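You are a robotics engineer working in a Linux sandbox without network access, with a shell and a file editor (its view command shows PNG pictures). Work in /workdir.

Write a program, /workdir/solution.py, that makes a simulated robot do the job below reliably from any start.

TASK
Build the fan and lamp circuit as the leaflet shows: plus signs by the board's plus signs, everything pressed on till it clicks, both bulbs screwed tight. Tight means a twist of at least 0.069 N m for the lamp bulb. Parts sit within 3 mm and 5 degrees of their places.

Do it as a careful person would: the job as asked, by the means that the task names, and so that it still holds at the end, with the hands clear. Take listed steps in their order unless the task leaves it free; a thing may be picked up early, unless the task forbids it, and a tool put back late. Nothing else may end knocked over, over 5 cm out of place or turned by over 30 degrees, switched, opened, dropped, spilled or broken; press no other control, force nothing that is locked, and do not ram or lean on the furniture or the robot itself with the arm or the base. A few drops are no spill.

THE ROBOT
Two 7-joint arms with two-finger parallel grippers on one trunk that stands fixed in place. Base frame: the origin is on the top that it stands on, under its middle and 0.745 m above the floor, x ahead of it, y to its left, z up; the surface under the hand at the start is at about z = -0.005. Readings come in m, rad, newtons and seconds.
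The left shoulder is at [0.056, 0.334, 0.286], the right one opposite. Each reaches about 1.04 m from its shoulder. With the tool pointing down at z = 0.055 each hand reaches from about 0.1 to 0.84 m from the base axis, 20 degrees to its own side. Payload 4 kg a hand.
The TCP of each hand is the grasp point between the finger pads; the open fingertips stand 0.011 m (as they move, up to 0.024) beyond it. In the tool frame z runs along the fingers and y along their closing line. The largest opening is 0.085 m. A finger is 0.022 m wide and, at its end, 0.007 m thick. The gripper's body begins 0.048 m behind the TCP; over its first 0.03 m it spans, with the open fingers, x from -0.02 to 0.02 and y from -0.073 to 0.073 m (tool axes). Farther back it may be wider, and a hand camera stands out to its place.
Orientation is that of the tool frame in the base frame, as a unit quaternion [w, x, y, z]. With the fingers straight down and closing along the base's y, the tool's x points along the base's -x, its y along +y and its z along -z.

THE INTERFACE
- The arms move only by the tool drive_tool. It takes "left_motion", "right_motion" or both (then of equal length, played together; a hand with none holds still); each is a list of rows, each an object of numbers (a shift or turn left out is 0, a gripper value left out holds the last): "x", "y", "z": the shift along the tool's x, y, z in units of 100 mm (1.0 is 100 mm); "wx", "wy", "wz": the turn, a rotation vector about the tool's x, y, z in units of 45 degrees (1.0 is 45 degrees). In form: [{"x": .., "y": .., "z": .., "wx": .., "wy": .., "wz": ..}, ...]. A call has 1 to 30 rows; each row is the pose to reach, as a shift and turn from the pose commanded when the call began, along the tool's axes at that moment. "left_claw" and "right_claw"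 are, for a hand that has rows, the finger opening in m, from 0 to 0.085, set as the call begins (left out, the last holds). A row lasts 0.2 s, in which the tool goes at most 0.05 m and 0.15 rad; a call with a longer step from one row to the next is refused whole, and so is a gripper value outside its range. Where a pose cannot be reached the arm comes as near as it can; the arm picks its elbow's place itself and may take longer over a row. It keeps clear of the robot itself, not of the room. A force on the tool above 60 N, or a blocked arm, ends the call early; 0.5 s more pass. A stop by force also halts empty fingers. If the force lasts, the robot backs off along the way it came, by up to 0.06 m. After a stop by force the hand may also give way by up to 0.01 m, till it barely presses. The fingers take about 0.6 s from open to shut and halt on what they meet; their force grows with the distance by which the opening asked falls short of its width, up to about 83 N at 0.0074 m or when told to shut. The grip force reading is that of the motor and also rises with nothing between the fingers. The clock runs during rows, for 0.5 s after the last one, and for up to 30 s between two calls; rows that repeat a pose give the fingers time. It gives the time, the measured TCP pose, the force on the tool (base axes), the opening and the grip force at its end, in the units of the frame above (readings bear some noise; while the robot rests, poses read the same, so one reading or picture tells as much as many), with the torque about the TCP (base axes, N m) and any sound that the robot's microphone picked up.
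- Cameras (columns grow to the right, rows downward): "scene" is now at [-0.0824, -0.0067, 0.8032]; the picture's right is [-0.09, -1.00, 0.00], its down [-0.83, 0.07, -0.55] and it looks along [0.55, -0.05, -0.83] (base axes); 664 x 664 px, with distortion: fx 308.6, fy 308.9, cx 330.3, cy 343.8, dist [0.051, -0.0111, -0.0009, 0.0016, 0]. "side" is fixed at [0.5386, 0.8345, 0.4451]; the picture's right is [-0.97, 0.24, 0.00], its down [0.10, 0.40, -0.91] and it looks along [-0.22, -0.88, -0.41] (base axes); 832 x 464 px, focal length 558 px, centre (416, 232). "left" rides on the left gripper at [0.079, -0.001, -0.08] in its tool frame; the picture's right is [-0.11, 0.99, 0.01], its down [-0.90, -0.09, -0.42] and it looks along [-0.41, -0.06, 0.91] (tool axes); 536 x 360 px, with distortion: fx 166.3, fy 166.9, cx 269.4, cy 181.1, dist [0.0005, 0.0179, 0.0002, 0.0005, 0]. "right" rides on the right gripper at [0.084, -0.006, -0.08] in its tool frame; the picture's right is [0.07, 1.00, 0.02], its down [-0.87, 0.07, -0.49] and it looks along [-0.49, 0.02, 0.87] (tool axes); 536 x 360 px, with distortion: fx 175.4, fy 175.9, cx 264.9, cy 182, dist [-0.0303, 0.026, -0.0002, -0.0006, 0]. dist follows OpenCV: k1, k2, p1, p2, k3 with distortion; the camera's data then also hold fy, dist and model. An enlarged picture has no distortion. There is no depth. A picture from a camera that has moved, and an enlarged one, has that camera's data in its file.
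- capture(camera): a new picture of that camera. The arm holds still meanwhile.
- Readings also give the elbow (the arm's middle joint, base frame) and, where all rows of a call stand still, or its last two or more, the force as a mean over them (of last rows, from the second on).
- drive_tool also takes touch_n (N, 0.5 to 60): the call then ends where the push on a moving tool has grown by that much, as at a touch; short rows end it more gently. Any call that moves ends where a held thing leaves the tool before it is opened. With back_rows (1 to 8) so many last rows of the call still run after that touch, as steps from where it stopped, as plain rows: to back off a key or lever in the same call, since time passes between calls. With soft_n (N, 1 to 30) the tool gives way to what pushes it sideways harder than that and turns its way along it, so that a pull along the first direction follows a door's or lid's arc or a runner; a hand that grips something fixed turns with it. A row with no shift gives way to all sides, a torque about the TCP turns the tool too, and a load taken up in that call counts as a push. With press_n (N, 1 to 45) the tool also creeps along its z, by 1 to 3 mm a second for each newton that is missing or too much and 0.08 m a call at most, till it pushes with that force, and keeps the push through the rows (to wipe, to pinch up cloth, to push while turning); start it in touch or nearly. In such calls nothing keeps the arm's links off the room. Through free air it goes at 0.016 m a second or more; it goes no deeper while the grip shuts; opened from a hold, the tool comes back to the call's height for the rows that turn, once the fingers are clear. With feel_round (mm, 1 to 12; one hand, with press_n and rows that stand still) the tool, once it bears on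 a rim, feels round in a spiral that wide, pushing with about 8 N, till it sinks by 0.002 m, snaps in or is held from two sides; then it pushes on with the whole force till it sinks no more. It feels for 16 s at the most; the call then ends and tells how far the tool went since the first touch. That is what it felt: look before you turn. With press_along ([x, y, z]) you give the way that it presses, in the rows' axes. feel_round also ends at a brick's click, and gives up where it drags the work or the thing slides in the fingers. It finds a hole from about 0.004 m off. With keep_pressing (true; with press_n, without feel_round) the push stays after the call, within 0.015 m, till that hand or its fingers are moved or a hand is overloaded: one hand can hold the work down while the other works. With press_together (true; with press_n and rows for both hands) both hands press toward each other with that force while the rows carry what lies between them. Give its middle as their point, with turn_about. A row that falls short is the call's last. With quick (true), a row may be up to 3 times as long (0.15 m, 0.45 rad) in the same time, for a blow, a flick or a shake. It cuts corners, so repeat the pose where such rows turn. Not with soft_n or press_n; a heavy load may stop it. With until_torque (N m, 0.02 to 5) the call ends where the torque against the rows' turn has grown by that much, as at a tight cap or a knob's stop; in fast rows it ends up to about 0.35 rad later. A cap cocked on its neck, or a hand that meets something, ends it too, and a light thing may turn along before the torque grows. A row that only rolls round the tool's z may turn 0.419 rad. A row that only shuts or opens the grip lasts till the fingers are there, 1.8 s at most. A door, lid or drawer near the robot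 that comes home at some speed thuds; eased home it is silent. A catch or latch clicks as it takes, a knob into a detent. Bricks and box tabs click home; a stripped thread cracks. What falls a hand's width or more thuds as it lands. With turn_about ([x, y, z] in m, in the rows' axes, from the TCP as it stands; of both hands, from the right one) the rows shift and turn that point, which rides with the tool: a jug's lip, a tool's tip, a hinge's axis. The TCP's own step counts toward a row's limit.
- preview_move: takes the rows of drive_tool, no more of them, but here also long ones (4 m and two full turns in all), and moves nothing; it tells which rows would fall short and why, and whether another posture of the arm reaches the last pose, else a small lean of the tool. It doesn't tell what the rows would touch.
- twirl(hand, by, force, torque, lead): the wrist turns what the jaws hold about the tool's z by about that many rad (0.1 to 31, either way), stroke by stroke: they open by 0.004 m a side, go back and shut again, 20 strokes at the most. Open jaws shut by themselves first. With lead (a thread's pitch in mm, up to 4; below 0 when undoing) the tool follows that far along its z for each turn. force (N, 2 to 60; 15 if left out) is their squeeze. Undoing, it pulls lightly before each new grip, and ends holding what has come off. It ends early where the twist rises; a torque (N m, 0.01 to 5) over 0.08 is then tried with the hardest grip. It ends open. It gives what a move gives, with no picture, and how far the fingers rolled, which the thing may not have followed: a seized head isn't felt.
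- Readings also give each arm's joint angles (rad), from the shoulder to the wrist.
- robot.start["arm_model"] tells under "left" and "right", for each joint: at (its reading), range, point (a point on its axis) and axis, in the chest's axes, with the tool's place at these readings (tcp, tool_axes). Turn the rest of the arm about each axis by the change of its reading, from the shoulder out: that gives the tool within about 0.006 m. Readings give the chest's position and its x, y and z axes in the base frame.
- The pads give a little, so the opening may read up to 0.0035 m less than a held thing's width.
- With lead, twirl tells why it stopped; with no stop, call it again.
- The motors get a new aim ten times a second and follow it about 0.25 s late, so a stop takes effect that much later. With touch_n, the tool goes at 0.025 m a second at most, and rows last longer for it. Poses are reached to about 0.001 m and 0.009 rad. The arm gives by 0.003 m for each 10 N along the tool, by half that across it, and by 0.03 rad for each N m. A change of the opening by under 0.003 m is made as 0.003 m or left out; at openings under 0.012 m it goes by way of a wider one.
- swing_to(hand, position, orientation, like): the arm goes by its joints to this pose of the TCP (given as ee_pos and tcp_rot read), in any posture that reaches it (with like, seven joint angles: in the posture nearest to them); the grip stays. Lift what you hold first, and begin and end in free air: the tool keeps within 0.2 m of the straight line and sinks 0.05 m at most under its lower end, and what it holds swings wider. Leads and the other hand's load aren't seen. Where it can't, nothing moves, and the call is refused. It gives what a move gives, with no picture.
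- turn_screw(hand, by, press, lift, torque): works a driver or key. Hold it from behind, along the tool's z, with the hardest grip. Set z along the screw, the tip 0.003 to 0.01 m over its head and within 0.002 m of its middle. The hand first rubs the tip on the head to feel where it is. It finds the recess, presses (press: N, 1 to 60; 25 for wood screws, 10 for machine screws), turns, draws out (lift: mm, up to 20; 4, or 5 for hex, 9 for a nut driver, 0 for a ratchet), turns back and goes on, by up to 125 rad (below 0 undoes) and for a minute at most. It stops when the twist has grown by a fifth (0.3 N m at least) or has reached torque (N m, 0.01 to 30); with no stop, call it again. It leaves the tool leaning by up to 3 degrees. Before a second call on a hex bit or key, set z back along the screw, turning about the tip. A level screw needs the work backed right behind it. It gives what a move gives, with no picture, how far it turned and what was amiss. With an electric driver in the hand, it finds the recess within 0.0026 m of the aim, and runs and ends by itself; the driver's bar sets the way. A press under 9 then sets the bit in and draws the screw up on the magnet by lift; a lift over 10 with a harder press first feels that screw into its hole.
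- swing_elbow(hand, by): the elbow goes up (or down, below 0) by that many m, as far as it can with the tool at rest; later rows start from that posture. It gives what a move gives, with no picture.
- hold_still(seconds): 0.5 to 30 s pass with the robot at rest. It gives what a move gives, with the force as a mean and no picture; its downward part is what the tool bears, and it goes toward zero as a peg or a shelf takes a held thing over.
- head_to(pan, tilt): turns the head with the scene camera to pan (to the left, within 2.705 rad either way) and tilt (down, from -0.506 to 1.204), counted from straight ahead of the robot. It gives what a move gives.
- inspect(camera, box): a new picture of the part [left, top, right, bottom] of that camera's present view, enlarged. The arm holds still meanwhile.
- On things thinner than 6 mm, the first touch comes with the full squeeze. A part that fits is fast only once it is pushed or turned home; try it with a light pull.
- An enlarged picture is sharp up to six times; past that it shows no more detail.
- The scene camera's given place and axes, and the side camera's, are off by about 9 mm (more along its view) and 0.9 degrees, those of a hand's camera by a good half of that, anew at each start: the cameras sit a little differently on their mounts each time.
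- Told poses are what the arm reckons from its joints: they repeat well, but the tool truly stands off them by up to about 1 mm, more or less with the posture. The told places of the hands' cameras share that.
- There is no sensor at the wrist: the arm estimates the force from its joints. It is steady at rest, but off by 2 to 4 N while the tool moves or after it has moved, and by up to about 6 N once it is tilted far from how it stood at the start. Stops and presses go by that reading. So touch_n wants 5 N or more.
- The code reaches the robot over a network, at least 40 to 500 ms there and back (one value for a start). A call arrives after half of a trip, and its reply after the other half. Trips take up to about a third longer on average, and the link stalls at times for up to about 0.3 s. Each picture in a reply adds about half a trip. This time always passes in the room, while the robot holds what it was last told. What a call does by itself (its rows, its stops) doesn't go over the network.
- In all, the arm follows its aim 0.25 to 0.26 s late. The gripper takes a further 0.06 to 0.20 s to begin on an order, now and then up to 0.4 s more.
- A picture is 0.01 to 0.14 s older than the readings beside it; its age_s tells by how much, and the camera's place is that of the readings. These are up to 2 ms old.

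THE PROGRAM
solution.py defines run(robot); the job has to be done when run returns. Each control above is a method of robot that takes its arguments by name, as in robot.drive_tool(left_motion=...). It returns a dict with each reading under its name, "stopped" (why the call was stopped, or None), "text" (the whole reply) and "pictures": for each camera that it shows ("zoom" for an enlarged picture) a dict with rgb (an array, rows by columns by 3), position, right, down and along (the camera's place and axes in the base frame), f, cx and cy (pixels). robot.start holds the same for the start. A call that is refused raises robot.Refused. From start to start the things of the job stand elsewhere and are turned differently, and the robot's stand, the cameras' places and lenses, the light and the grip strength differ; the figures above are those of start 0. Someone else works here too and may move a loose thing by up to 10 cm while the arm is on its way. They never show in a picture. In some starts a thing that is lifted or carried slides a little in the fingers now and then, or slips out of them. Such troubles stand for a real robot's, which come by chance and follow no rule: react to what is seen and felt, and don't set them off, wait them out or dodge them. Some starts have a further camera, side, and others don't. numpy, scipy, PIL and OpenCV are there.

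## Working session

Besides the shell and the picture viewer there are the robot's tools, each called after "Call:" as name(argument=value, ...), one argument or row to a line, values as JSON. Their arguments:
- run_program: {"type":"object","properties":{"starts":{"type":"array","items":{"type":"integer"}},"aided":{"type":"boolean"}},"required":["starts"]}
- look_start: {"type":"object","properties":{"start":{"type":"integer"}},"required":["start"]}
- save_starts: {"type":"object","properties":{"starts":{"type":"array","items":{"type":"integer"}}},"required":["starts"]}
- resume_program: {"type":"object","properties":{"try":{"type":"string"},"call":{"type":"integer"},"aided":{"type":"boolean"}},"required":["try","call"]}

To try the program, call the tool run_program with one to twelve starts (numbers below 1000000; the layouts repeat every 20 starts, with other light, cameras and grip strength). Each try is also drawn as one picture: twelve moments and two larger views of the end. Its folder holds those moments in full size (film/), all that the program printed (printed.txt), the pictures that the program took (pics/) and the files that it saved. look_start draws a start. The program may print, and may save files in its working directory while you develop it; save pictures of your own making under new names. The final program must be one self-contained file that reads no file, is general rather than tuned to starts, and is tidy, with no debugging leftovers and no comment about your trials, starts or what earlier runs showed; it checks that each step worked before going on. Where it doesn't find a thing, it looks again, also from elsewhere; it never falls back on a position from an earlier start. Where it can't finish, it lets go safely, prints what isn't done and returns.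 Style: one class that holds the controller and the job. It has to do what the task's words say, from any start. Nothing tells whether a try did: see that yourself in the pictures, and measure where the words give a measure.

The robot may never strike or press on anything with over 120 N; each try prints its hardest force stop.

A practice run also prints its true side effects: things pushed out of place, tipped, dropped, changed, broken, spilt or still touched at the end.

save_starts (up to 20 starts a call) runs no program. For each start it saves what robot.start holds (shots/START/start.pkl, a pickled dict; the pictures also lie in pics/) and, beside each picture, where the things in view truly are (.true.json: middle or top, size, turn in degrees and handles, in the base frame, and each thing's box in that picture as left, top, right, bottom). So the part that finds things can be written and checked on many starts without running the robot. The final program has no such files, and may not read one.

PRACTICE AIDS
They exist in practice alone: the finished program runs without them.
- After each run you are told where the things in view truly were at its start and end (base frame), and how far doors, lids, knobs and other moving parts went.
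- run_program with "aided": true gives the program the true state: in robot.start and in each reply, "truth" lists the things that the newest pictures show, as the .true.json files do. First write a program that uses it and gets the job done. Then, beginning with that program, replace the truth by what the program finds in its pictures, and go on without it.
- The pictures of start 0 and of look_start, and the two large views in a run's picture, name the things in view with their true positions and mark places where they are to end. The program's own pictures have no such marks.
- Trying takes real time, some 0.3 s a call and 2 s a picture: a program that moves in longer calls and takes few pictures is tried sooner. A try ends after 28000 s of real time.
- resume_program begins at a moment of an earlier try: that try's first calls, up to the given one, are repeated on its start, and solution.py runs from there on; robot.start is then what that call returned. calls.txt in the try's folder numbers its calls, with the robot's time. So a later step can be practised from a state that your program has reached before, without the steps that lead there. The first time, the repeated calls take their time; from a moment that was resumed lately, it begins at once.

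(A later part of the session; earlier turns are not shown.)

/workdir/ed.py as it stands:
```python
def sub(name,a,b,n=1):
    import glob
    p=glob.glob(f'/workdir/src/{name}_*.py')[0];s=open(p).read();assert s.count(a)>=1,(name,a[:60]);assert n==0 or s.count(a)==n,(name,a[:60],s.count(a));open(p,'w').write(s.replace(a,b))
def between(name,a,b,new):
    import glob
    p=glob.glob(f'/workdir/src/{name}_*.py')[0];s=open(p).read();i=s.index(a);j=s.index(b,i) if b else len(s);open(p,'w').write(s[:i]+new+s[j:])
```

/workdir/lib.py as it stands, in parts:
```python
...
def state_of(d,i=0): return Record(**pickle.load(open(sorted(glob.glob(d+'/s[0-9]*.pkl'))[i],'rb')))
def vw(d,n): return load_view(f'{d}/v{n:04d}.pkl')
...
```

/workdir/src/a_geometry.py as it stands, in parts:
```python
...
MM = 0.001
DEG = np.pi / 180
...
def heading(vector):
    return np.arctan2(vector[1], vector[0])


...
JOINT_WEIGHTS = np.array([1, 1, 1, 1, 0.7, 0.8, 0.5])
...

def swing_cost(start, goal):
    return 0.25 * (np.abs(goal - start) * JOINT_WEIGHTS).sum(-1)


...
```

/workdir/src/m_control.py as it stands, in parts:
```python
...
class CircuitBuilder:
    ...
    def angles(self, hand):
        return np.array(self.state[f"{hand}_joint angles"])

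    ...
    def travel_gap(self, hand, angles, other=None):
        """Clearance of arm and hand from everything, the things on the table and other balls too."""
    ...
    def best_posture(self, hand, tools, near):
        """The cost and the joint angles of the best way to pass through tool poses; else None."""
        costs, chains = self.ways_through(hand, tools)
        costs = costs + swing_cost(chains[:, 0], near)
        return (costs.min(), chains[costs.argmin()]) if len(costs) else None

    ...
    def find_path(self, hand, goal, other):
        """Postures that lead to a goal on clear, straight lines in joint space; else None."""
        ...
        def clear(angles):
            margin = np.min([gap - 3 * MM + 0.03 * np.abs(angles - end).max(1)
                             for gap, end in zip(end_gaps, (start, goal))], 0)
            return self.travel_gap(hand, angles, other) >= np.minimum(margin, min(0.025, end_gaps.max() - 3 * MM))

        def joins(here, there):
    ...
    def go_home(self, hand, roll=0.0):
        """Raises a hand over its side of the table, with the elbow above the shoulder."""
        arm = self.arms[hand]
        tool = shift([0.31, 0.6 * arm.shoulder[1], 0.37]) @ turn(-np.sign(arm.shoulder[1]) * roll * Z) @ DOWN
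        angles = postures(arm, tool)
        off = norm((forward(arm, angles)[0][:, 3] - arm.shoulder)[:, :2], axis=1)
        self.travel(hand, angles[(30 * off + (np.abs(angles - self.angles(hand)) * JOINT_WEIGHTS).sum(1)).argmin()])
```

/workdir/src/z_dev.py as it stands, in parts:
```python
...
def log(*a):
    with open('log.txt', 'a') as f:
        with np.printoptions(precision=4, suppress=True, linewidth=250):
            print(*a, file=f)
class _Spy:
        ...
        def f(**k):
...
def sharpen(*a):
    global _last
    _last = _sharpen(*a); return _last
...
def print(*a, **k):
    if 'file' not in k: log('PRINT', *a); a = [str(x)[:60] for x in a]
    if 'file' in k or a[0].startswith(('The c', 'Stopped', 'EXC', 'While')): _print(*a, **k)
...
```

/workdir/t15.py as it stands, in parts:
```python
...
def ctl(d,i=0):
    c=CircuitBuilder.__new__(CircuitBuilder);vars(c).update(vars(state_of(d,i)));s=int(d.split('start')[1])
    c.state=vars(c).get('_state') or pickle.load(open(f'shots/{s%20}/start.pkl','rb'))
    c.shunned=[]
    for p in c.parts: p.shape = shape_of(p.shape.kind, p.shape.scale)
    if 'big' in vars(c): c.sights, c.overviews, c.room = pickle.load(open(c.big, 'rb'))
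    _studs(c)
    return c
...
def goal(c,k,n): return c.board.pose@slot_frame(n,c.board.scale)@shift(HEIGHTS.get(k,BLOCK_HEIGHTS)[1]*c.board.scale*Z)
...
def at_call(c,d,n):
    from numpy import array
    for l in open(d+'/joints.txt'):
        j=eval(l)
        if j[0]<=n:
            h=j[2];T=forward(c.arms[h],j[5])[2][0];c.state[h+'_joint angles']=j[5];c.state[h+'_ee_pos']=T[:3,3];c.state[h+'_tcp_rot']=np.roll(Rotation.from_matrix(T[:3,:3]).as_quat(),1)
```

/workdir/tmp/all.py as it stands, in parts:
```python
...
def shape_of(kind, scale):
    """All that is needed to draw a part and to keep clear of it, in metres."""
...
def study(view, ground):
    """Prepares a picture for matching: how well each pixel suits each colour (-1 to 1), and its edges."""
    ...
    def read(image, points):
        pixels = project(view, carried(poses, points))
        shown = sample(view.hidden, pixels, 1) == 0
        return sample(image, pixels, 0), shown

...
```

```bash
cd /workdir && grep -E "PRINT|FOUND|leant|pop|Error" runs/029_*/log.txt | grep -v "circuit is built" | sed 's/runs.029_start//;s/.log.txt//' | cut -c1-150; echo; grep -nE "STOP" runs/029_start212/log.txt | grep -v "STOP touch" | grep -v twirl | cut -c1-330
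```

```text
212:PRINT bridge: it no longer lies as it did; trying again
212: FOUND [('bridge', array([ 0.442, -0.343,  0.007]), array([0., 0., 1.]), '0.74', None)]
212:PRINT power pack: stopped (right hand): the force on the tool passed its limit at 78 N (the readings are from after the stop); the commanded pose 
212:PRINT power pack: stopped (right hand): the arm was blocked; the commanded pose is now the measured one; trying again
212:PRINT power pack: stopped (right hand): the arm was blocked; the commanded pose is now the measured one; trying again
221:PRINT bridge: stopped in row 4 (left hand): the held thing left the tool; the commanded pose is now the measured one; trying again
221: FOUND [('bridge', array([ 0.138, -0.147,  0.002]), array([0., 0., 1.]), '0.89', None)]
221:PRINT bridge: stopped (right hand): the held thing left the tool; the commanded pose is now the measured one; trying again
221: FOUND [('bridge', array([ 0.287, -0.124,  0.016]), array([-0.01, -0.01,  1.  ]), '0.74', None)]
221:PRINT capacitor: it no longer lies as it did; trying again
221: FOUND [('capacitor', array([ 0.489, -0.491,  0.002]), array([0., 0., 1.]), '0.68', None)]
222:PRINT bridge: it no longer lies as it did; trying again
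222: FOUND [('bridge', array([ 0.357, -0.412,  0.005]), array([0., 0., 1.]), '0.73', None)]
223:PRINT bridge: it no longer lies as it did; trying again
223: FOUND [('bridge', array([0.213, 0.102, 0.006]), array([0., 0., 1.]), '0.78', None)]
223:PRINT red bulb: the other arm is in the way; trying again
223:PRINT red bulb: the other arm is in the way; trying again
225:PRINT diode: it no longer lies as it did; trying again
225: FOUND [('diode', array([0.363, 0.174, 0.005]), array([0., 0., 1.]), '0.71', None)]
225:PRINT fan: stopped (right hand): the held thing left the tool; the commanded pose is now the measured one; trying again
225: FOUND [('fan', array([ 0.359, -0.464,  0.01 ]), array([0., 0., 1.]), '0.76', None)]
227:PRINT bridge: it no longer lies as it did; trying again
227: FOUND [('bridge', array([0.162, 0.278, 0.003]), array([0., 0., 1.]), '0.78', None)]
229:PRINT fuse: stopped (left hand): the held thing left the tool; the commanded pose is now the measured one; trying again
229: FOUND [('fuse', array([ 0.247, -0.043,  0.004]), array([ 0.  ,  0.47, -0.88]), '0.80', None)]
229:PRINT resistor: stopped (right hand): the held thing left the tool; the commanded pose is now the measured one; trying again
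229: FOUND [('resistor', array([ 0.369, -0.001,  0.022]), array([ 0.41,  0.02, -0.91]), '0.74', None)]
230:PRINT resistor: it no longer lies as it did; trying again
230: FOUND [('resistor', array([0.189, 0.017, 0.003]), array([0., 0., 1.]), '0.66', None)]

193:  #188 t=279.3 drive L touch_n=6 d=[-0.1,-0.1,21.6] n=11 p=[0.4512,-0.0462,0.0503] F=[-0.1,0.6,1.8] w=0.0236 g=47.0 STOP stopped in row 5 (left hand): touch
194:  #189 t=288.8 drive L press_n=38 feel_round=4 d=[0.0,0.0,0.0] n=11 p=[0.4519,-0.0458,0.0416] F=[-1.1,1.0,0.5] w=0.0236 g=46.8 STOP stopped in row 11 (left hand): it sank and bears again, or is held from two sides | the left tool went since the first touch: [0.0003, 0.0003, -0.0078] / heard: snap
236:  #219 t=332.5 drive R touch_n=6 d=[0.0,-0.1,21.6] n=11 p=[0.4542,-0.1628,0.0498] F=[1.1,-4.2,1.5] w=0.0236 g=46.8 STOP stopped in row 7 (right hand): touch
237:  #220 t=341.2 drive R press_n=38 feel_round=4 d=[0.0,0.0,0.0] n=11 p=[0.4539,-0.1632,0.0417] F=[1.9,-0.2,1.1] w=0.0236 g=46.9 STOP stopped in row 11 (right hand): it sank and bears again, or is held from two sides | the right tool went since the first touch: [-0.0001, -0.0003, -0.0075] / heard: snap
277:  #251 t=403.6 drive R touch_n=6 d=[-0.0,0.0,21.7] n=11 p=[0.2889,-0.1085,0.0497] F=[0.5,-0.7,3.6] w=0.0236 g=47.0 STOP stopped in row 5 (right hand): touch
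278:  #252 t=413.3 drive R press_n=38 feel_round=4 d=[0.0,0.0,0.0] n=11 p=[0.2895,-0.1085,0.0417] F=[0.3,-0.6,0.9] w=0.0236 g=47.2 STOP stopped in row 11 (right hand): it sank and bears again, or is held from two sides | the right tool went since the first touch: [0.0003, 0.0, -0.0078] / heard: snap
302:  #268 t=435.6 drive R touch_n=6 d=[-0.0,-0.1,21.6] n=11 p=[0.2865,0.0159,0.043] F=[2.4,-0.4,0.3] w=0.0236 g=46.8 STOP stopped in row 9 (right hand): touch
330:  #288 t=464.3 drive R touch_n=6 d=[-0.0,0.1,21.7] n=11 p=[0.4499,0.0204,0.0429] F=[-0.2,-1.8,1.5] w=0.0236 g=47.1 STOP stopped in row 9 (right hand): touch
358:  #308 t=497.8 drive L touch_n=6 d=[-0.1,0.0,21.6] n=11 p=[0.3375,-0.0171,0.0431] F=[-1.5,0.8,1.9] w=0.0236 g=47.6 STOP stopped in row 9 (left hand): touch
386:  #328 t=530.1 drive R touch_n=6 d=[3.7,0.0,21.3] n=11 p=[0.3353,-0.075,0.0522] F=[0.6,-1.8,-0.6] w=0.0236 g=46.5 STOP stopped in row 4 (right hand): touch
387:  #329 t=538.9 drive R press_n=38 feel_round=4 d=[0.0,0.0,0.0] n=11 p=[0.3345,-0.0759,0.0431] F=[2.2,-1.0,2.4] w=0.0236 g=46.8 STOP stopped in row 11 (right hand): it sank and bears again, or is held from two sides | the right tool went since the first touch: [-0.0007, -0.0006, -0.0014] / heard: snap
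415:  #349 t=580.4 drive R touch_n=6 d=[-7.5,0.0,20.3] n=11 p=[0.4088,-0.1936,0.053] F=[1.7,-1.5,1.2] w=0.0236 g=46.5 STOP stopped in row 5 (right hand): touch
416:  #350 t=584.9 drive R press_n=38 feel_round=4 d=[0.0,0.0,0.0] n=11 p=[0.4083,-0.1945,0.0454] F=[1.9,-1.4,3.9] w=0.0236 g=47.2 STOP stopped in row 11 (right hand): it sank and bears again, or is held from two sides | the right tool went since the first touch: [-0.0003, -0.001, -0.0074]
486:  #402 t=671.6 drive R touch_n=6 d=[-0.0,0.0,21.7] n=11 p=[0.3417,-0.1947,0.0505] F=[0.5,-0.8,2.6] w=0.0236 g=46.8 STOP stopped in row 4 (right hand): touch
487:  #403 t=676.6 drive R press_n=38 feel_round=4 d=[0.0,0.0,0.0] n=11 p=[0.3405,-0.1955,0.0409] F=[2.0,-2.3,3.4] w=0.0236 g=47.5 STOP stopped in row 11 (right hand): it sank and bears again, or is held from two sides | the right tool went since the first touch: [-0.0002, -0.0003, -0.0086] / heard: snap
515:  #423 t=714.9 drive L touch_n=6 d=[7.4,-0.0,20.3] n=11 p=[0.4052,-0.0156,0.045] F=[-1.8,0.4,1.8] w=0.0236 g=46.4 STOP stopped in row 9 (left hand): touch
546:  #446 t=753.3 drive R touch_n=6 d=[10.8,-0.0,18.8] n=11 p=[0.4075,-0.0737,0.0454] F=[2.8,-4.1,3.7] w=0.0236 g=47.1 STOP stopped in row 8 (right hand): touch
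619:  #500 t=854.9 drive R touch_n=6 d=[0.0,-0.0,21.7] n=11 p=[0.3719,-0.1365,0.0504] F=[0.7,-2.4,1.7] w=0.0236 g=47.2 STOP stopped in row 5 (right hand): touch
620:  #501 t=859.2 drive R press_n=38 feel_round=4 d=[0.0,0.0,0.0] n=11 p=[0.372,-0.1368,0.0411] F=[0.1,-1.0,0.2] w=0.0236 g=46.6 STOP stopped in row 11 (right hand): it sank and bears again, or is held from two sides | the right tool went since the first touch: [0.0001, -0.0004, -0.009] / heard: snap
683:  #546 t=937.6 drive R touch_n=6 d=[-0.0,0.0,21.7] n=11 p=[0.4004,-0.0157,0.0642] F=[2.7,-1.5,1.5] w=0.0232 g=46.6 STOP stopped in row 5 (right hand): touch
684:  #547 t=946.0 drive R press_n=8 feel_round=3 d=[0.0,0.0,0.0] n=11 p=[0.4005,-0.0159,0.0641] F=[0.7,-1.7,1.5] w=0.0232 g=46.8 STOP stopped in row 11 (right hand): it sank and bears again, or is held from two sides | the right tool went since the first touch: [0.0002, -0.0002, -0.0001]
736:  #586 t=1126.2 drive L touch_n=6 d=[-0.1,-0.0,21.6] n=11 p=[0.4014,-0.0741,0.0648] F=[0.4,0.2,1.4] w=0.0232 g=46.5 STOP stopped in row 7 (left hand): touch
737:  #587 t=1133.0 drive L press_n=8 feel_round=3 d=[0.0,0.0,0.0] n=11 p=[0.4013,-0.0739,0.0648] F=[0.8,-0.8,2.2] w=0.0232 g=47.1 STOP stopped in row 11 (left hand): it sank and bears again, or is held from two sides | the left tool went since the first touch: [-0.0001, 0.0002, 0.0]
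763:  #605 t=1261.2 drive L touch_n=6 d=[-0.0,-0.0,22.7] n=12 p=[0.3715,-0.1368,0.0962] F=[0.3,-0.1,2.2] w=0.016 g=46.7 STOP stopped in row 9 (left hand): touch
792:  #625 t=1307.2 swing R dq=0.265 p=[0.5473,0.0023,0.4629] F=[-8.6,-11.7,-33.2] w=0.0364 g=46.6 STOP stopped (right hand): the force on the tool passed its limit at 78 N (the readings are from after the stop)
796:  #626 t=1309.0 swing R dq=0.595 p=[0.5729,0.0586,0.8081] F=[16.6,5.5,-32.6] w=0.0364 g=46.7 STOP stopped (right hand): the arm was blocked
798:  #627 t=1311.1 swing R dq=0.784 p=[0.4095,0.1733,0.9932] F=[16.2,13.2,-31.2] w=0.0364 g=47.1 STOP stopped (right hand): the arm was blocked
828:  #648 t=1372.5 drive R touch_n=6 d=[-0.0,0.0,21.7] n=11 p=[0.3676,0.0541,0.0419] F=[-0.9,-2.6,0.9] w=0.0364 g=46.6 STOP stopped in row 8 (right hand): touch
```

```bash
cd /workdir && awk '/PLAN fan/{f=1} /PLAN power/{f=0} f' runs/029_start222/log.txt | grep -v picture | cut -c1-260
```

```text
PLAN fan left lean 0 play 16 at [ 0.154 -0.165] -> left lean 0 play 16 at [ 0.357 -0.101] w 16.0 True
  #614 t=1324.4 swing L dq=0.014 p=[0.1545,-0.1659,0.1418] F=[0.2,-0.7,-1.0] w=0.0345 g=0.1
 review False
 measure off 1.0 col 0.92 out 0.71 shown 1.00
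  #617 t=1326.6 drive L claw=0.032 d=[-1.0,-0.0,85.0] n=3 p=[0.1551,-0.1659,0.0574] F=[-2.0,2.4,-0.1] w=0.0316 g=0.0
 measure off 0.6 col 0.95 out 0.65 shown 1.00
  #619 t=1329.0 drive L touch_n=10 d=[-0.4,0.3,25.0] n=1 p=[0.1557,-0.1655,0.0319] F=[0.2,0.3,1.1] w=0.0316 g=0.0
  #620 t=1330.2 drive L claw=0.0 d=[0.0,0.0,0.0] n=1 p=[0.1557,-0.1655,0.0318] F=[0.2,0.3,1.2] w=0.016 g=94.1
  #621 t=1332.0 drive L d=[0.0,0.4,-104.4] n=6 p=[0.1558,-0.1645,0.1369] F=[0.6,-0.6,0.0] w=0.016 g=94.1
  #622 t=1334.0 swing L dq=0.006 p=[0.3578,-0.1007,0.2017] F=[-1.0,-0.2,-1.0] w=0.016 g=94.9
 held
  #623 t=1335.2 drive L d=[0.1,-0.0,79.6] n=3 p=[0.3573,-0.101,0.1224] F=[-1.2,-0.3,-0.5] w=0.0156 g=95.1
  #624 t=1336.2 drive L d=[0.0,-0.0,17.0] n=2 p=[0.3572,-0.1009,0.1051] F=[-0.6,0.9,1.3] w=0.0156 g=94.5
  #625 t=1337.6 drive L touch_n=6 d=[-0.1,0.0,22.7] n=12 p=[0.3572,-0.1014,0.1023] F=[-1.1,1.6,3.0] w=0.0156 g=94.3 STOP stopped in row 4 (left hand): touch
  #626 t=1355.1 drive L press_n=38 feel_round=4 d=[0.0,0.0,0.0] n=11 p=[0.3585,-0.1004,0.0909] F=[-0.7,0.4,1.7] w=0.0156 g=94.9 STOP stopped in row 11 (left hand): it sank and bears again, or is held from two sides | the left tool went since the first touch: [
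 SEAT [ 1.2  0.5 -0.9] snap
  #627 t=1356.1 drive L claw=0.032 d=[0.0,0.0,0.0] n=1 p=[0.3585,-0.1004,0.0909] F=[-0.4,0.7,1.4] w=0.032 g=0.1
  #628 t=1357.3 drive L d=[-0.0,0.1,-45.3] n=3 p=[0.3581,-0.1009,0.1362] F=[-0.9,0.9,-1.7] w=0.032 g=0.0
 SITS col 0.95 out 0.44 shown 1.00 [0.4 0.2 0. ] 0.0
  #630 t=1358.6 hold_ R seconds=0.5 p=[0.3597,-0.3299,0.3697] F=[-0.5,-1.7,-0.3] w=0.0393 g=0.1
SAVED 630 cpu 136
```

```bash
cd /workdir && sed -n 770,826p runs/029_start212/log.txt | grep -v picture | cut -c1-200; python - <<'E'
import ast,numpy as np
for l in open('/workdir/runs/029_start212/joints.txt'):
    j=ast.literal_eval(l)
    if 610<=j[0]<=632 and j[1]=='swing_to': print(j[0],j[2][0],np.round(j[3],2),np.round(j[4],2),np.round(j[5],2),round(j[6],1))
E
```

```text
 SITS col 0.93 out 0.48 shown 1.00 [-0.2 -0.8  0. ] 0.0
  #611 t=1268.7 hold_ R seconds=0.5 p=[0.2601,-0.3302,0.4196] F=[2.6,-0.9,-0.9] w=0.04 g=0.1
SAVED 611 cpu 128
PLAN power pack right lean 0 play 16 at [ 0.448 -0.274] -> right lean 0 play 16 at [0.367 0.054] w 36.5 True
  #612 t=1274.6 swing L dq=0.033 p=[0.3274,0.04,0.3194] F=[-1.2,-1.0,0.1] w=0.0324 g=0.0
  #613 t=1277.6 swing L dq=0.011 p=[0.2717,0.118,0.3706] F=[0.4,0.2,-0.3] w=0.0324 g=0.0
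  #614 t=1281.2 swing R dq=0.027 p=[0.4471,-0.2733,0.1353] F=[1.4,-1.8,-0.2] w=0.04 g=0.0
 review False
 measure off 2.8 col 0.88 out 0.62 shown 1.00
  #617 t=1287.6 drive R claw=0.0525 d=[2.5,0.3,73.4] n=3 p=[0.4489,-0.2753,0.062] F=[1.5,-1.7,-1.7] w=0.0528 g=0.0
 measure off 0.2 col 0.94 out 0.51 shown 0.95
  #619 t=1291.6 drive R touch_n=10 d=[0.2,-0.1,36.6] n=2 p=[0.4491,-0.2754,0.025] F=[3.2,-0.9,2.5] w=0.0528 g=0.1
  #620 t=1293.3 drive R claw=0.0 d=[0.0,0.0,0.0] n=1 p=[0.449,-0.2754,0.025] F=[3.4,-0.8,2.8] w=0.0364 g=46.8
  #621 t=1295.1 drive R d=[-0.1,0.3,-113.9] n=6 p=[0.4493,-0.2762,0.14] F=[0.5,-1.4,-4.2] w=0.0364 g=46.9
  #622 t=1298.7 swing L dq=0.233 p=[0.3501,0.4075,0.3703] F=[-0.5,-0.5,0.7] w=0.0324 g=0.1
  #623 t=1304.6 swing R dq=0.102 p=[0.6127,-0.0578,0.5581] F=[1.6,-2.0,-2.6] w=0.0364 g=46.9
  #624 t=1306.0 swing R dq=0.043 p=[0.5726,0.0293,0.5794] F=[0.2,0.0,-2.9] w=0.0364 g=47.1
#625 swing_to right REFUSED it found no way there; nothing moved [2.08, 0.096, 1.553, 1.768, 1.58, -0.037, -0.848] [ 1.577  0.748  1.164  1.623  2.299 -1.118 -0.281]
#625 swing_to right REFUSED it found no way there; nothing moved [2.08, 0.096, 1.553, 1.768, 1.58, -0.037, -0.848] [ 1.828  0.422  1.359  1.695  1.939 -0.577 -0.565]
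  #625 t=1307.2 swing R dq=0.265 p=[0.5473,0.0023,0.4629] F=[-8.6,-11.7,-33.2] w=0.0364 g=46.6 STOP stopped (right hand): the force on the tool passed its limit at 78 N (the readings are from after th
PRINT power pack: stopped (right hand): the force on the tool passed its limit at 78 N (the readings are from after the stop); the commanded pose is now the measured one; trying again
#626 swing_to right REFUSED it found no way there; nothing moved [2.072, 0.089, 1.543, 1.963, 1.564, -0.042, -0.817] [ 2.511 -0.519  2.102  1.971  0.741  0.793 -1.323]
#626 swing_to right REFUSED it found no way there; nothing moved [2.072, 0.089, 1.543, 1.963, 1.564, -0.042, -0.817] [ 2.306 -0.235  1.841  1.967  1.125  0.403 -1.087]
  #626 t=1309.0 swing R dq=0.595 p=[0.5729,0.0586,0.8081] F=[16.6,5.5,-32.6] w=0.0364 g=46.7 STOP stopped (right hand): the arm was blocked
PRINT power pack: stopped (right hand): the arm was blocked; the commanded pose is now the measured one; trying again
  #627 t=1311.1 swing R dq=0.784 p=[0.4095,0.1733,0.9932] F=[16.2,13.2,-31.2] w=0.0364 g=47.1 STOP stopped (right hand): the arm was blocked
PRINT power pack: stopped (right hand): the arm was blocked; the commanded pose is now the measured one; trying again
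#628 swing_to right REFUSED it found no way there; nothing moved [1.792, 0.22, 1.229, 0.967, 1.379, -0.255, -0.794] [ 1.446  0.354  1.043  1.367 -0.168  0.805 -0.657]
#628 swing_to right REFUSED it found no way there; nothing moved [1.792, 0.22, 1.229, 0.967, 1.379, -0.255, -0.794] [ 1.619  0.287  1.136  1.167  0.606  0.275 -0.726]
  #628 t=1314.6 swing R dq=0.05 p=[0.5256,0.1218,0.9209] F=[2.4,-1.7,-4.7] w=0.0364 g=46.2
  #629 t=1319.9 swing R dq=0.066 p=[0.5068,0.0364,0.3772] F=[0.6,-0.9,-2.0] w=0.0364 g=46.7
  #630 t=1322.1 swing R dq=0.043 p=[0.4473,-0.2742,0.1347] F=[0.3,-0.7,-2.4] w=0.0364 g=46.7
 held
  #631 t=1324.3 drive R d=[-0.5,-0.0,95.4] n=4 p=[0.448,-0.2733,0.0403] F=[-0.1,-1.0,-1.7] w=0.0364 g=47.0
  #632 t=1326.1 drive R touch_n=7 d=[-0.0,0.0,16.0] n=6 p=[0.4479,-0.2731,0.0247] F=[1.1,-2.4,3.1] w=0.0364 g=47.0
  #633 t=1327.8 drive R claw=0.0525 d=[0.0,0.0,0.0] n=1 p=[0.4472,-0.2739,0.0237] F=[1.0,-2.2,1.0] w=0.0528 g=0.0
  #634 t=1329.6 drive R d=[0.0,0.0,-115.2] n=6 p=[0.4466,-0.274,0.1398] F=[1.0,-0.5,-1.4] w=0.0528 g=0.0
PLAN power pack right lean 0 play 16 at [ 0.448 -0.274] -> right lean 0 play 16 at [0.367 0.054] w 36.5 True
  #635 t=1335.7 swing R dq=0.028 p=[0.444,-0.2753,0.1341] F=[1.2,-3.7,0.5] w=0.0528 g=0.1
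  #636 t=1339.6 swing R dq=0.093 p=[0.4476,-0.2737,0.1353] F=[-0.2,-2.2,-1.3] w=0.0528 g=0.2
 review False
 measure off 1.0 col 0.95 out 0.63 shown 1.00
  #639 t=1346.2 drive R claw=0.0525 d=[-0.1,0.8,73.4] n=3 p=[0.4482,-0.2734,0.0619] F=[1.6,0.3,-0.5] w=0.0528 g=0.2
 measure off 0.2 col 0.95 out 0.55 shown 0.96
  #641 t=1353.6 drive R touch_n=10 d=[0.2,-0.1,36.6] n=2 p=[0.4477,-0.2731,0.0252] F=[0.1,-1.7,0.4] w=0.0528 g=0.0
  #642 t=1355.3 drive R claw=0.0 d=[0.0,0.0,0.0] n=1 p=[0.4477,-0.273,0.0252] F=[-1.1,-0.7,1.9] w=0.0364 g=46.2
  #643 t=1357.2 drive R d=[0.1,0.2,-113.7] n=6 p=[0.448,-0.2727,0.1399] F=[-0.3,-1.7,-3.5] w=0.0364 g=46.3
  #644 t=1362.3 swing R dq=0.061 p=[0.4247,-0.1657,0.1857] F=[2.3,-1.1,-2.7] w=0.0364 g=47.0
  #645 t=1368.2 swing R dq=0.018 p=[0.3676,0.0548,0.1504] F=[2.8,-2.4,-2.6] w=0.0364 g=46.7
 held
  #646 t=1369.3 drive R d=[0.2,-0.0,80.6] n=3 p=[0.3671,0.0539,0.0697] F=[1.2,-0.1,0.3] w=0.0364 g=46.1
612 l [ 0.77  0.77 -0.39  1.32  0.3   1.1   0.88] [ 0.78  0.22 -0.12  1.57  0.09  1.36 -0.8 ] [ 0.8   0.22 -0.09  1.57  0.08  1.37 -0.79] 5.9
613 l [ 0.8   0.22 -0.09  1.57  0.08  1.37 -0.79] [ 0.78 -0.03  0.    1.69  0.    1.48 -1.57] [ 0.78 -0.03 -0.01  1.69  0.    1.49 -1.57] 3.0
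614 r [ 1.98  0.43  2.6   1.74 -0.22  1.78 -0.96] [ 2.57 -0.6   2.18  1.97  0.63  0.9  -1.39] [ 2.56 -0.61  2.15  1.97  0.65  0.92 -1.41] 3.6
622 l [ 0.78 -0.03 -0.01  1.69  0.    1.49 -1.57] [-0.26 -0.03  0.    1.69  0.    1.48 -1.57] [-0.03 -0.04  0.22  1.69  0.01  1.49 -1.58] 3.6
623 r [ 2.54 -0.61  2.13  1.96  0.65  0.93 -1.4 ] [ 2.17  0.    1.69  1.8   1.44  0.1  -0.97] [ 2.07  0.    1.58  1.8   1.43  0.11 -0.97] 5.9
624 r [ 2.07  0.    1.58  1.8   1.43  0.11 -0.97] [ 2.09  0.12  1.6   1.77  1.6  -0.07 -0.89] [ 2.08  0.1   1.55  1.77  1.58 -0.04 -0.85] 1.4
625 r [ 2.08  0.1   1.55  1.77  1.58 -0.04 -0.85] [ 1.95  0.26  1.46  1.73  1.76 -0.31 -0.71] [ 2.07  0.09  1.54  1.96  1.56 -0.04 -0.82] 1.2
626 r [ 2.07  0.09  1.54  1.96  1.56 -0.04 -0.82] [ 2.19 -0.07  1.69  1.97  1.34  0.18 -0.95] [ 1.91  0.15  1.44  1.37  1.5  -0.09 -0.86] 1.8
627 r [ 1.91  0.15  1.44  1.37  1.5  -0.09 -0.86] [ 2.2  -0.05  1.64  1.75  1.32  0.23 -0.89] [ 1.79  0.22  1.23  0.97  1.38 -0.26 -0.79] 2.1
628 r [ 1.79  0.22  1.23  0.97  1.38 -0.26 -0.79] [ 1.7   0.26  1.18  1.07  0.96  0.03 -0.76] [ 1.7   0.26  1.18  1.07  0.91  0.03 -0.71] 3.5
629 r [ 1.7   0.26  1.18  1.07  0.91  0.03 -0.71] [ 1.38  0.38  1.01  1.44 -0.47  1.01 -0.63] [ 1.34  0.36  0.94  1.44 -0.42  1.   -0.66] 5.3
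630 r [ 1.34  0.36  0.94  1.44 -0.42  1.   -0.66] [ 0.82  0.57  0.99  1.97 -0.6   0.92 -0.19] [ 0.8   0.55  0.94  1.97 -0.57  0.91 -0.22] 2.2
```

View /workdir/runs/029_start212/film.png

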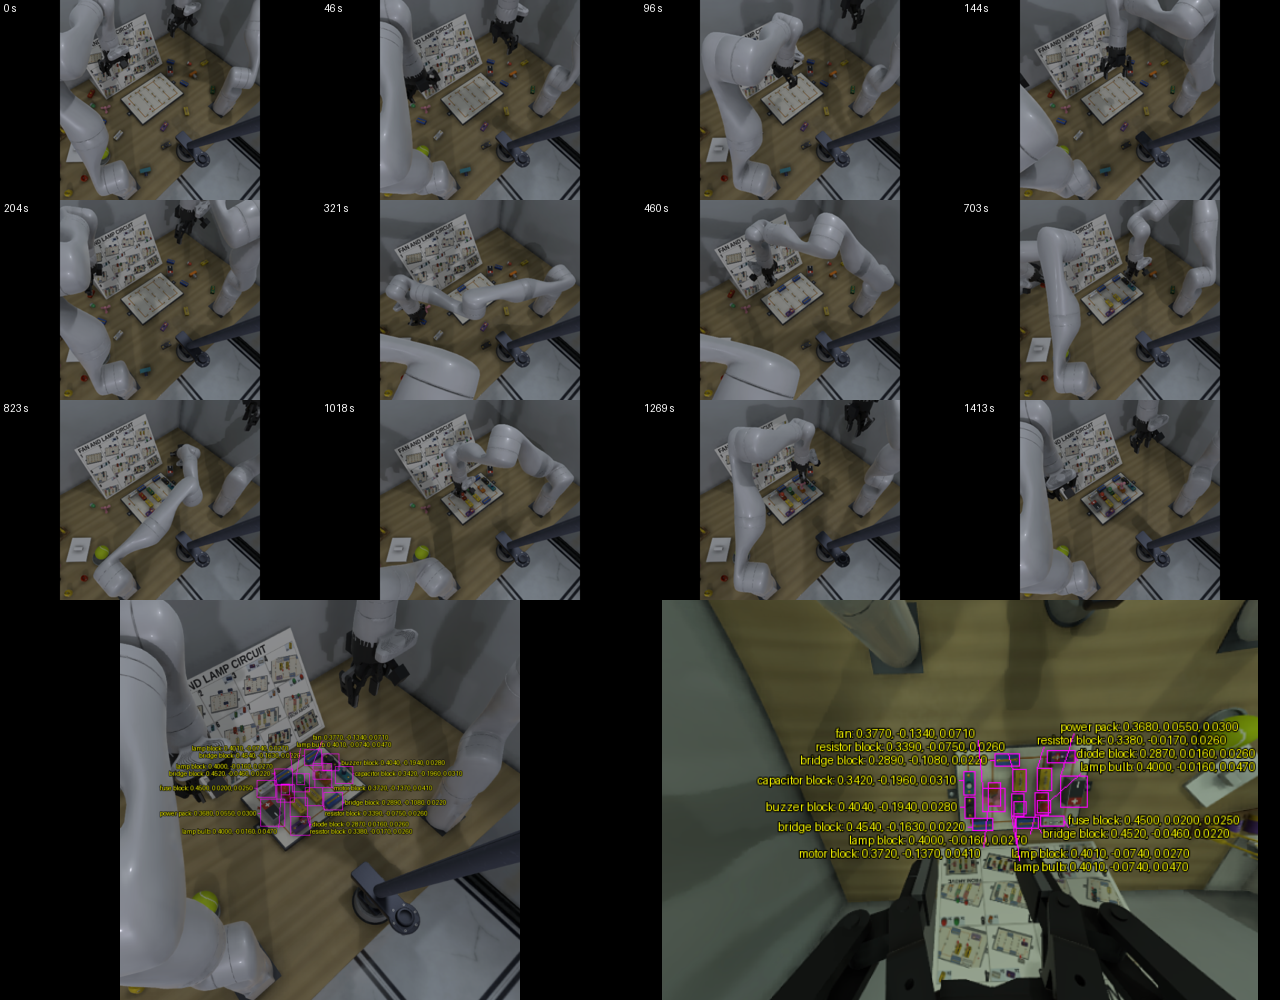

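```bash
cd /workdir && cat > t45.py <<'E'
import ast,glob,re,numpy as np
R=[];F=[]
for d in sorted(glob.glob('runs/02[2-9]_*')+glob.glob('runs/03*_*')):
    try: J=[ast.literal_eval(l) for l in open(d+'/joints.txt')]
    except Exception: continue
    for j in J:
        if j[1]=='swing_to': R.append((d[5:8]+'_'+d[-3:],j[0],np.array(j[3]),np.array(j[4]),np.array(j[5]),j[6]))
    for l in open(d+'/log.txt'):
        if 'REFUSED' in l and 'swing' in l:
            a,b=[np.array(re.findall(r'-?\d+\.?\d*',x),float) for x in re.findall(r'\[(.*?)\]',l)];F.append((d[-3:],a,b))
print(len(R),len(F))
def st(n,f):
    r=[x for x in R if f(x[2],x[3])];q=np.array([np.abs(x[3]-x[4]).max() for x in r] or [0])
    print(n,len(r),'refused',sum(f(a,b) for _,a,b in F),'dq',np.percentile(q,[50,90,99,100]).round(2))
st('all',lambda a,b:True)
st('flip6',lambda a,b:a[5]*b[5]<0)
st('flip2',lambda a,b:a[1]*b[1]<0)
st('flip both',lambda a,b:a[1]*b[1]<0 and a[5]*b[5]<0)
st('end q6<.15',lambda a,b:abs(b[5])<.15)
st('start q6<.15',lambda a,b:abs(a[5])<.15)
st('end q2<.15',lambda a,b:abs(b[1])<.15)
def near(a,b):
    L=np.linspace(a,b,50);return np.abs(L[:,[1,5]]).max(1).min()
for t in (.15,.3,.5): st('double %.2f'%t,lambda a,b:near(a,b)<t)
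for x in R:
    if near(x[2],x[3])<.3: print(x[0],x[1],x[2][[1,5]],x[3][[1,5]].round(2),np.abs(x[3]-x[4]).max().round(2),round(x[5],1))
print('big');
for x in R:
    if np.abs(x[3]-x[4])[[1,3,5]].max()>.12: print(x[0],x[1],x[2][[1,5]],x[3][[1,5]].round(2),(x[3]-x[4]).round(2),round(x[5],1))
E
python t45.py; grep -l "passed its limit\|was blocked" runs/02*/log.txt
```

```text
7686 124
all 7686 refused 124 dq [0.03 0.08 0.18 2.5 ]
flip6 79 refused 25 dq [0.03 0.1  0.64 0.78]
flip2 1215 refused 26 dq [0.03 0.1  0.22 0.78]
flip both 10 refused 6 dq [0.04 0.61 0.77 0.78]
end q6<.15 38 refused 6 dq [0.04 0.11 0.16 0.17]
start q6<.15 41 refused 9 dq [0.03 0.08 0.71 0.78]
end q2<.15 1216 refused 1 dq [0.05 0.14 0.25 0.78]
double 0.15 9 refused 4 dq [0.04 0.63 0.77 0.78]
double 0.30 36 refused 14 dq [0.04 0.17 0.72 0.78]
double 0.50 120 refused 19 dq [0.03 0.12 0.54 0.78]
022_133 584 [ 0.651 -0.949] [0.24 0.44] 0.05 5.1
022_134 28 [0.173 0.901] [ 0.36 -0.77] 0.01 5.8
022_140 400 [0.105 0.426] [ 0.24 -0.28] 0.04 2.9
022_140 401 [ 0.239 -0.265] [ 0.65 -0.97] 0.06 2.8
025_144 19 [-0.072  1.489] [-0.04  0.3 ] 0.17 6.7
025_145 728 [0.175 0.363] [ 0.41 -0.3 ] 0.01 2.8
025_146 26 [0.349 1.789] [ 0.24 -0.03] 0.12 6.9
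025_146 27 [ 0.243 -0.035] [ 0.2  -0.69] 0.01 2.8
025_146 30 [ 0.204 -0.693] [0.17 0.64] 0.04 6.5
025_147 544 [0.384 0.656] [-0.15  0.18] 0.03 4.9
025_147 545 [-0.155  0.175] [-0.69 -0.3 ] 0.02 2.5
025_147 584 [-0.654 -1.375] [-0.17 -0.1 ] 0.09 13.3
025_147 585 [-0.197 -0.145] [0.32 1.18] 0.04 4.6
025_147 754 [0.761 0.89 ] [0.1  0.26] 0.09 3.9
025_147 755 [0.087 0.251] [-0.2   0.12] 0.03 1.9
025_147 756 [-0.199  0.133] [-1.27 -0.34] 0.01 4.6
025_147 847 [-0.412 -1.616] [0.49 0.36] 0.04 6.5
026_204 529 [-0.426 -0.021] [ 0.36 -1.4 ] 0.05 4.8
026_205 29 [0.115 0.496] [ 0.38 -1.01] 0.01 5.4
026_206 31 [0.298 1.761] [ 0.21 -0.07] 0.09 7.8
026_206 32 [ 0.211 -0.075] [ 0.18 -0.73] 0.02 3.0
026_206 35 [ 0.176 -0.726] [0.16 0.62] 0.05 7.2
026_207 427 [0.073 0.377] [-0.64 -0.26] 0.03 5.5
028_218 59 [0.248 0.361] [ 0.34 -0.8 ] 0.03 4.3
029_212 623 [-0.614  0.934] [0.  0.1] 0.1 5.9
029_212 624 [0.002 0.112] [ 0.12 -0.07] 0.04 1.4
029_212 625 [ 0.096 -0.037] [ 0.26 -0.31] 0.27 1.2
029_212 626 [ 0.089 -0.042] [-0.07  0.18] 0.6 1.8
029_212 627 [ 0.15  -0.091] [-0.05  0.23] 0.78 2.1
029_212 628 [ 0.22  -0.255] [0.26 0.03] 0.05 3.5
029_212 629 [0.258 0.03 ] [0.38 1.01] 0.07 5.3
029_224 29 [-0.026  0.398] [ 0.29 -1.08] 0.01 5.0
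029_224 456 [0.166 0.407] [ 0.42 -0.06] 0.17 2.6
029_229 325 [ 0.714 -1.052] [-0.13 -0.1 ] 0.02 4.4
029_229 326 [-0.122 -0.106] [-0.17 -0.05] 0.04 1.0
029_229 327 [-0.175 -0.044] [-0.38  1.63] 0.05 5.6
big
022_139 307 [1.028 1.159] [0.81 0.89] [-0.32 -0.21 -0.18  0.08 -0.22 -0.24  1.01] 2.3
022_139 525 [ 0.133 -1.105] [-0.65 -1.74] [ 0.03 -0.22  0.12  0.02 -0.18 -0.18  0.01] 2.2
025_144 854 [0.506 0.906] [0.56 1.27] [ 0.95  0.05 -0.17 -0.45  0.05  0.33 -0.1 ] 1.5
025_145 380 [0.901 1.22 ] [0.69 1.53] [ 0.03 -0.01  0.07 -0.06  0.14  0.27 -0.81] 3.4
025_150 571 [0.756 1.253] [1.03 1.67] [ 0.56  0.1   0.22  0.32  0.84  0.58 -2.5 ] 5.5
026_202 355 [0.883 0.483] [1.18 0.76] [-0.21  0.19 -0.22  0.14 -0.87  0.1  -0.15] 2.0
029_212 625 [ 0.096 -0.037] [ 0.26 -0.31] [-0.12  0.17 -0.09 -0.23  0.2  -0.27  0.11] 1.2
029_212 626 [ 0.089 -0.042] [-0.07  0.18] [ 0.28 -0.22  0.25  0.6  -0.16  0.27 -0.09] 1.8
029_212 627 [ 0.15  -0.091] [-0.05  0.23] [ 0.41 -0.27  0.41  0.78 -0.06  0.48 -0.09] 2.1
029_225 602 [0.311 0.703] [0.3  0.95] [ 0.16 -0.   -0.66 -0.07  0.21  0.18  0.21] 1.7
029_229 354 [0.932 1.257] [0.39 0.78] [-0.05 -0.13  0.07  0.23 -0.06 -0.11  0.35] 3.9
runs/022_start133/log.txt
runs/022_start139/log.txt
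runs/025_start150/log.txt
runs/028_start217/log.txt
runs/029_start211/log.txt
runs/029_start212/log.txt
```

```bash
cd /workdir && grep -h -B2 -A2 "passed its limit\|was blocked" runs/028_start217/log.txt runs/029_start211/log.txt runs/022_start133/log.txt | cut -c1-210
```

```text
  #425 t=722.2 drive L touch_n=6 d=[3.6,-0.0,20.5] n=11 p=[0.3085,-0.3277,0.0409] F=[1.7,0.1,2.5] w=0.0216 g=78.9 STOP stopped in row 9 (left hand): touch
 SEAT [ 0.1 -0.1  1.5]
  #426 t=725.5 drive L press_n=45 soft_n=4 d=[0.0,0.0,0.0] n=11 p=[0.3081,-0.3278,0.0396] F=[1.0,-0.8,1.3] w=0.0216 g=79.0 STOP stopped in row 11 (left hand): the arm was blocked | heard: snap
  #427 t=726.4 drive L claw=0.0373 d=[0.0,0.0,0.0] n=1 p=[0.3081,-0.3278,0.0396] F=[0.9,-1.6,0.8] w=0.0371 g=0.0
  #428 t=728.0 drive L d=[-17.7,-0.1,-95.2] n=5 p=[0.3085,-0.3275,0.1366] F=[0.4,-0.9,-1.7] w=0.0371 g=0.0
--
  #173 t=265.9 drive L press_n=38 feel_round=4 d=[0.0,0.0,0.0] n=11 p=[0.4074,-0.3348,0.0448] F=[1.2,1.2,-1.4] w=0.0236 g=32.7 STOP stopped in row 11 (left hand): it sank and bears again, or is held from two si
 SEAT [-1.3  1.   2.2]
  #174 t=269.1 drive L press_n=45 soft_n=4 d=[0.0,0.0,0.0] n=11 p=[0.4082,-0.335,0.0399] F=[0.2,2.0,-0.8] w=0.0243 g=33.2 STOP stopped in row 11 (left hand): the arm was blocked (hand on something outside) | he
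  #175 t=270.3 drive L claw=0.0395 d=[0.0,0.0,0.0] n=1 p=[0.4082,-0.3351,0.04] F=[0.1,1.3,0.6] w=0.0399 g=0.0
  #176 t=271.9 drive L d=[-54.1,4.2,-80.9] n=5 p=[0.4084,-0.3349,0.1365] F=[-0.4,1.6,-1.0] w=0.0399 g=0.0
--
 SEAT [-0.2 -1.1  1.2] set()
  #305 t=577.9 drive L press_n=45 d=[0.0,0.0,0.0] n=9 p=[0.3847,-0.1553,0.0375] F=[-6.4,11.5,46.2] w=0.0215 g=88.0
  #306 t=580.0 drive L d=[1.0,0.6,-97.2] n=5 p=[0.3873,-0.1588,0.0448] F=[1.9,-4.4,9.8] w=0.0215 g=87.9 STOP stopped in row 5 (left hand): the arm was blocked
PRINT buzzer: stopped in row 5 (left hand): the arm was blocked; the commanded pose is now the measured one; trying again
  #307 t=581.6 drive L d=[-0.7,0.5,-89.9] n=5 p=[0.3862,-0.1561,0.1279] F=[-0.5,-1.1,-1.0] w=0.0215 g=87.9
  #308 t=584.0 swing L dq=0.007 p=[0.1802,-0.1401,0.1331] F=[0.7,0.0,0.0] w=0.0215 g=88.1
```

```bash
cd /workdir && cat > e2.py <<'E'
from ed import *
sub('a','''    return 0.25 * (np.abs(goal - start) * JOINT_WEIGHTS).sum(-1)
''','''    """Long swings cost more, and so does bending the wrist over backward."""
    return 0.25 * (np.abs(goal - start) * JOINT_WEIGHTS).sum(-1) + 3 * (start[..., 5] > 0) * (goal[..., 5] < 0)
''')
sub('m','swing_cost(chains[:, 0], near)','swing_cost(near, chains[:, 0])')
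sub('m','(30 * off + (np.abs(angles - self.angles(hand)) * JOINT_WEIGHTS).sum(1))','(8 * off + swing_cost(self.angles(hand), angles))')
sub('m','''            return self.travel_gap(hand, angles, other) >= np.minimum(margin, min(0.025, end_gaps.max() - 3 * MM))
''','''            roomy = self.travel_gap(hand, angles, other) >= np.minimum(margin, min(0.025, end_gaps.max() - 3 * MM))
            return roomy & (crook(angles) >= min(0.3, 0.9 * crook(start), 0.9 * crook(goal)))
''')
sub('a','''def swing_cost(''','''def crook(angles):
    """How far shoulder and wrist are from both being straight, where the arm is hard to steer."""
    return np.abs(angles[..., [1, 5]]).max(-1)


def swing_cost(''')
E
python e2.py && grep -n "swing_cost" src/*.py && cat > t46.py <<'E'
from t15 import *
d='runs/029_start212'
c=ctl(d,15);at_call(c,d,622)
t=time.time();P=c.find_path('right',np.array([1.577,0.748,1.164,1.623,2.299,-1.118,-0.281]),None);print(np.round(P,2),time.time()-t)
E
OMP_NUM_THREADS=1 python t46.py; (OMP_NUM_THREADS=1 python t15.py runs/029_start22[1-5] > tmp/s1.txt & OMP_NUM_THREADS=1 python t15.py runs/029_start22[6-9] runs/029_start212 > tmp/s2.txt; wait; cat tmp/s1.txt tmp/s2.txt)
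```

```text
src/a_geometry.py:230:def swing_cost(start, goal):
src/m_control.py:119:        costs = costs + swing_cost(near, chains[:, 0])
src/m_control.py:311:        self.travel(hand, angles[(8 * off + swing_cost(self.angles(hand), angles)).argmin()])
src/o_plan.py:59:            costs = (costs[:, None] + swing_cost(angles[:, None], chains[:, 0])).min(0) + own + hold.cost
[[ 2.54 -0.61  2.13  1.96  0.65  0.94 -1.4 ]
 [ 2.35 -0.43  1.9   1.85  1.1   0.39 -1.26]
 [ 2.57 -0.3   1.73  1.97  0.91 -0.33 -1.29]
 [ 1.58  0.75  1.16  1.62  2.3  -1.12 -0.28]] 0.17272686958312988
221 13s bridge:L0/0e>L0/0 bridge:L30/30 bridge:R10/10 resisto:R20/20 buzzer:R30/30 capacit:R15/15e>L45/45e>R10/10 red lam:L40/40>R0/0 motor:L40/50e>R0/0 red bul:R7/7>L48/50>R0/0 green b:L8/8>R43/55>L0/0
222 11s bridge:R10/10 diode:R20/20 fuse:L20/20 capacit:R0/0e>R40/50e>R0/0 red lam:R30/30e>R0/0 motor:R45/45e>L0/0 red bul:R7/7>L43/55>R0/0 green b:L7/7>L48/50>L0/0
223 7s fuse:L10/10 resisto:R10/10 capacit:L30/60e>L0/0 green l:L10/10 motor:L35/55e>L0/0 red bul:L48/50>R0/0 green b:R7/7>L43/55>L0/0
224 10s bridge:R30/30 fuse:R10/10 resisto:R15/15e>L0/0 capacit:R22/22e>R35/55e>R10/10 red lam:L20/20 motor:R0/0e>R35/55e>R0/0 red bul:R38/60>R0/0 green b:L7/7>R43/55>L0/0 fan:R20/20 power p:L20/20
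225 8s bridge:L10/10 fuse:L20/20 resisto:L20/20 capacit:L15/15e>L35/55e>R10/10 motor:R0/0e>R30/60e>R0/0 red bul:R48/50>R0/0 green b:R43/55>L0/0
226 8s bridge:R10/10 diode:R10/10 fuse:R10/10 resisto:R20/20 buzzer:L10/10 capacit:L40/50e>L0/0 red lam:L10/10 green l:L10/10 motor:L35/55e>L0/0 red bul:L48/50>R0/0 green b:L7/7>L43/55>L0/0 power p:R20/20
227 12s bridge:R30/30e>R0/0 bridge:R10/10 capacit:L15/15e>R40/50e>L0/0 motor:L30/60e>L0/0 red bul:L7/7>R48/50>L0/0 green b:L7/7>R43/55>L0/0 power p:L30/30e>R0/0
228 8s bridge:L10/10 fuse:L20/20 resisto:L30/30 capacit:L35/55e>L0/0 red lam:R10/10 green l:R20/20 motor:R15/15e>R45/45e>L0/0 red bul:R38/60>R0/0 green b:L8/8>L43/55>L0/0
229 7s diode:R10/10 fuse:L10/10 buzzer:L30/30 capacit:L0/0e>R35/55e>L0/0 red lam:L10/10 green l:L10/10 motor:R45/45e>R0/0 red bul:R8/8>R43/55>R0/0 green b:L38/60>R0/0 power p:R10/10
212 10s resisto:R10/10 buzzer:R20/20 capacit:R30/30e>R40/50e>R0/0 red lam:L20/20 green l:R30/30 motor:R0/0e>R35/55e>R0/0 red bul:R8/8>R43/55>R0/0 green b:L43/55>L0/0
```

```bash
cd /workdir && ls runs/029_start222 | grep -v "\.pkl" | head; cat > t47.py <<'E'
from t15 import *
import re
for d in sorted(glob.glob('runs/02[689]_*')):
    L=open(d+'/log.txt').read();i=L.rfind('PLAN fan')
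    if i<0: continue
    L=L[i:];j=L.find('SITS')
    if j<0: continue
    L=L[:j];n=int(re.findall(r'#(\d+) picture',L)[-1]);c=state_of(d,-1);p=[p for p in c.parts if p.shape.kind=='fan'][0];sh=shape_of('fan',p.shape.scale)
    v=vw(d,n);m=sharpen([study(v,v.palette.face)],sh,p.pose,(2,1.2,.6,.2))
    ts=re.findall(r't=([\d.]+) drive . (touch_n=6|press_n=38)',L)
    print(d[-3:],'yaw %.1f'%(heading((inv(p.pose)@m.pose)[:,0])/DEG),'feel %.1f'%(float(ts[-1][0])-float(ts[-2][0])) if ts[-1][1][0]=='p' else '',re.findall(r'SEAT (.*)',L)[-1],re.findall(r'lean (-?\d+)',L)[1])
E
OMP_NUM_THREADS=1 python t47.py
```

```text
calls.txt
film
film.png
joints.txt
log.txt
pics
printed.txt
solution.py
201 yaw -0.0  [-0.2 -0.1  0.2] 0
202 yaw -0.5 feel 3.2 [ 0.  -0.8 -0.5] snap 0
203 yaw 0.6 feel 5.2 [-1.1  0.3 -1.4] snap 0
204 yaw -0.0 feel 5.7 [ 0.1  0.6 -1. ] snap 10
205 yaw -0.0 feel 3.5 [-0.8  0.4 -1.2] snap 0
206 yaw -0.0  [ 0.1 -0.4  0.3] 0
207 yaw -0.0  [0.1 0.3 0.1] 0
208 yaw 0.5  [-0.2 -0.6 -0.9] snap 0
209 yaw 0.6 feel 4.4 [-0.3  0.2 -0.7] snap 0
210 yaw 0.5 feel 3.4 [-0.2  0.1 -0.9] snap 0
213 yaw 0.0  [ 0.4  0.1 -0.1] 0
214 yaw -0.0 feel 4.4 [-1.  -0.7 -0.9] snap 0
215 yaw -0.0  [0.1 0.1 0.7] 0
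216 yaw 0.0 feel 6.4 [-1.2  0.1 -1.2] snap -10
217 yaw 0.0  [ 0.4 -0.3  0.1] 10
218 yaw 0.0  [ 0.2 -0.  -0.7] snap 0
219 yaw -0.6  [ 0.7 -0.   0.3] 0
220 yaw -0.0  [ 0.4  0.4 -0.5] snap 0
211 yaw -2.4  [-0.3  0.4  1. ] 0
212 yaw 0.0  [ 0.2 -0.4  0.4] 0
221 yaw -1.0 feel 16.7 [-0.7  0.4 -0.6] snap 0
222 yaw 10.9 feel 17.5 [ 1.2  0.5 -0.9] snap 0
223 yaw -1.7 feel 8.7 [-1.6 -2.  -0.8] snap 0
224 yaw 0.0  [-0.2  0.  -1. ] snap -20
225 yaw 0.5  [ 0.5 -0.1  0.8] 0
226 yaw -0.5  [ 0.6  0.3 -0.7] snap 0
227 yaw -0.0 feel 4.8 [ 0.2 -0.9 -0.5] snap 0
228 yaw 2.0 feel 3.5 [ 0.6  0.  -1.1] snap 0
229 yaw -0.6 feel 3.4 [-0.2 -0.   0.6] 0
230 yaw -0.0  [ 0.2 -0.1  0.3] 0
```

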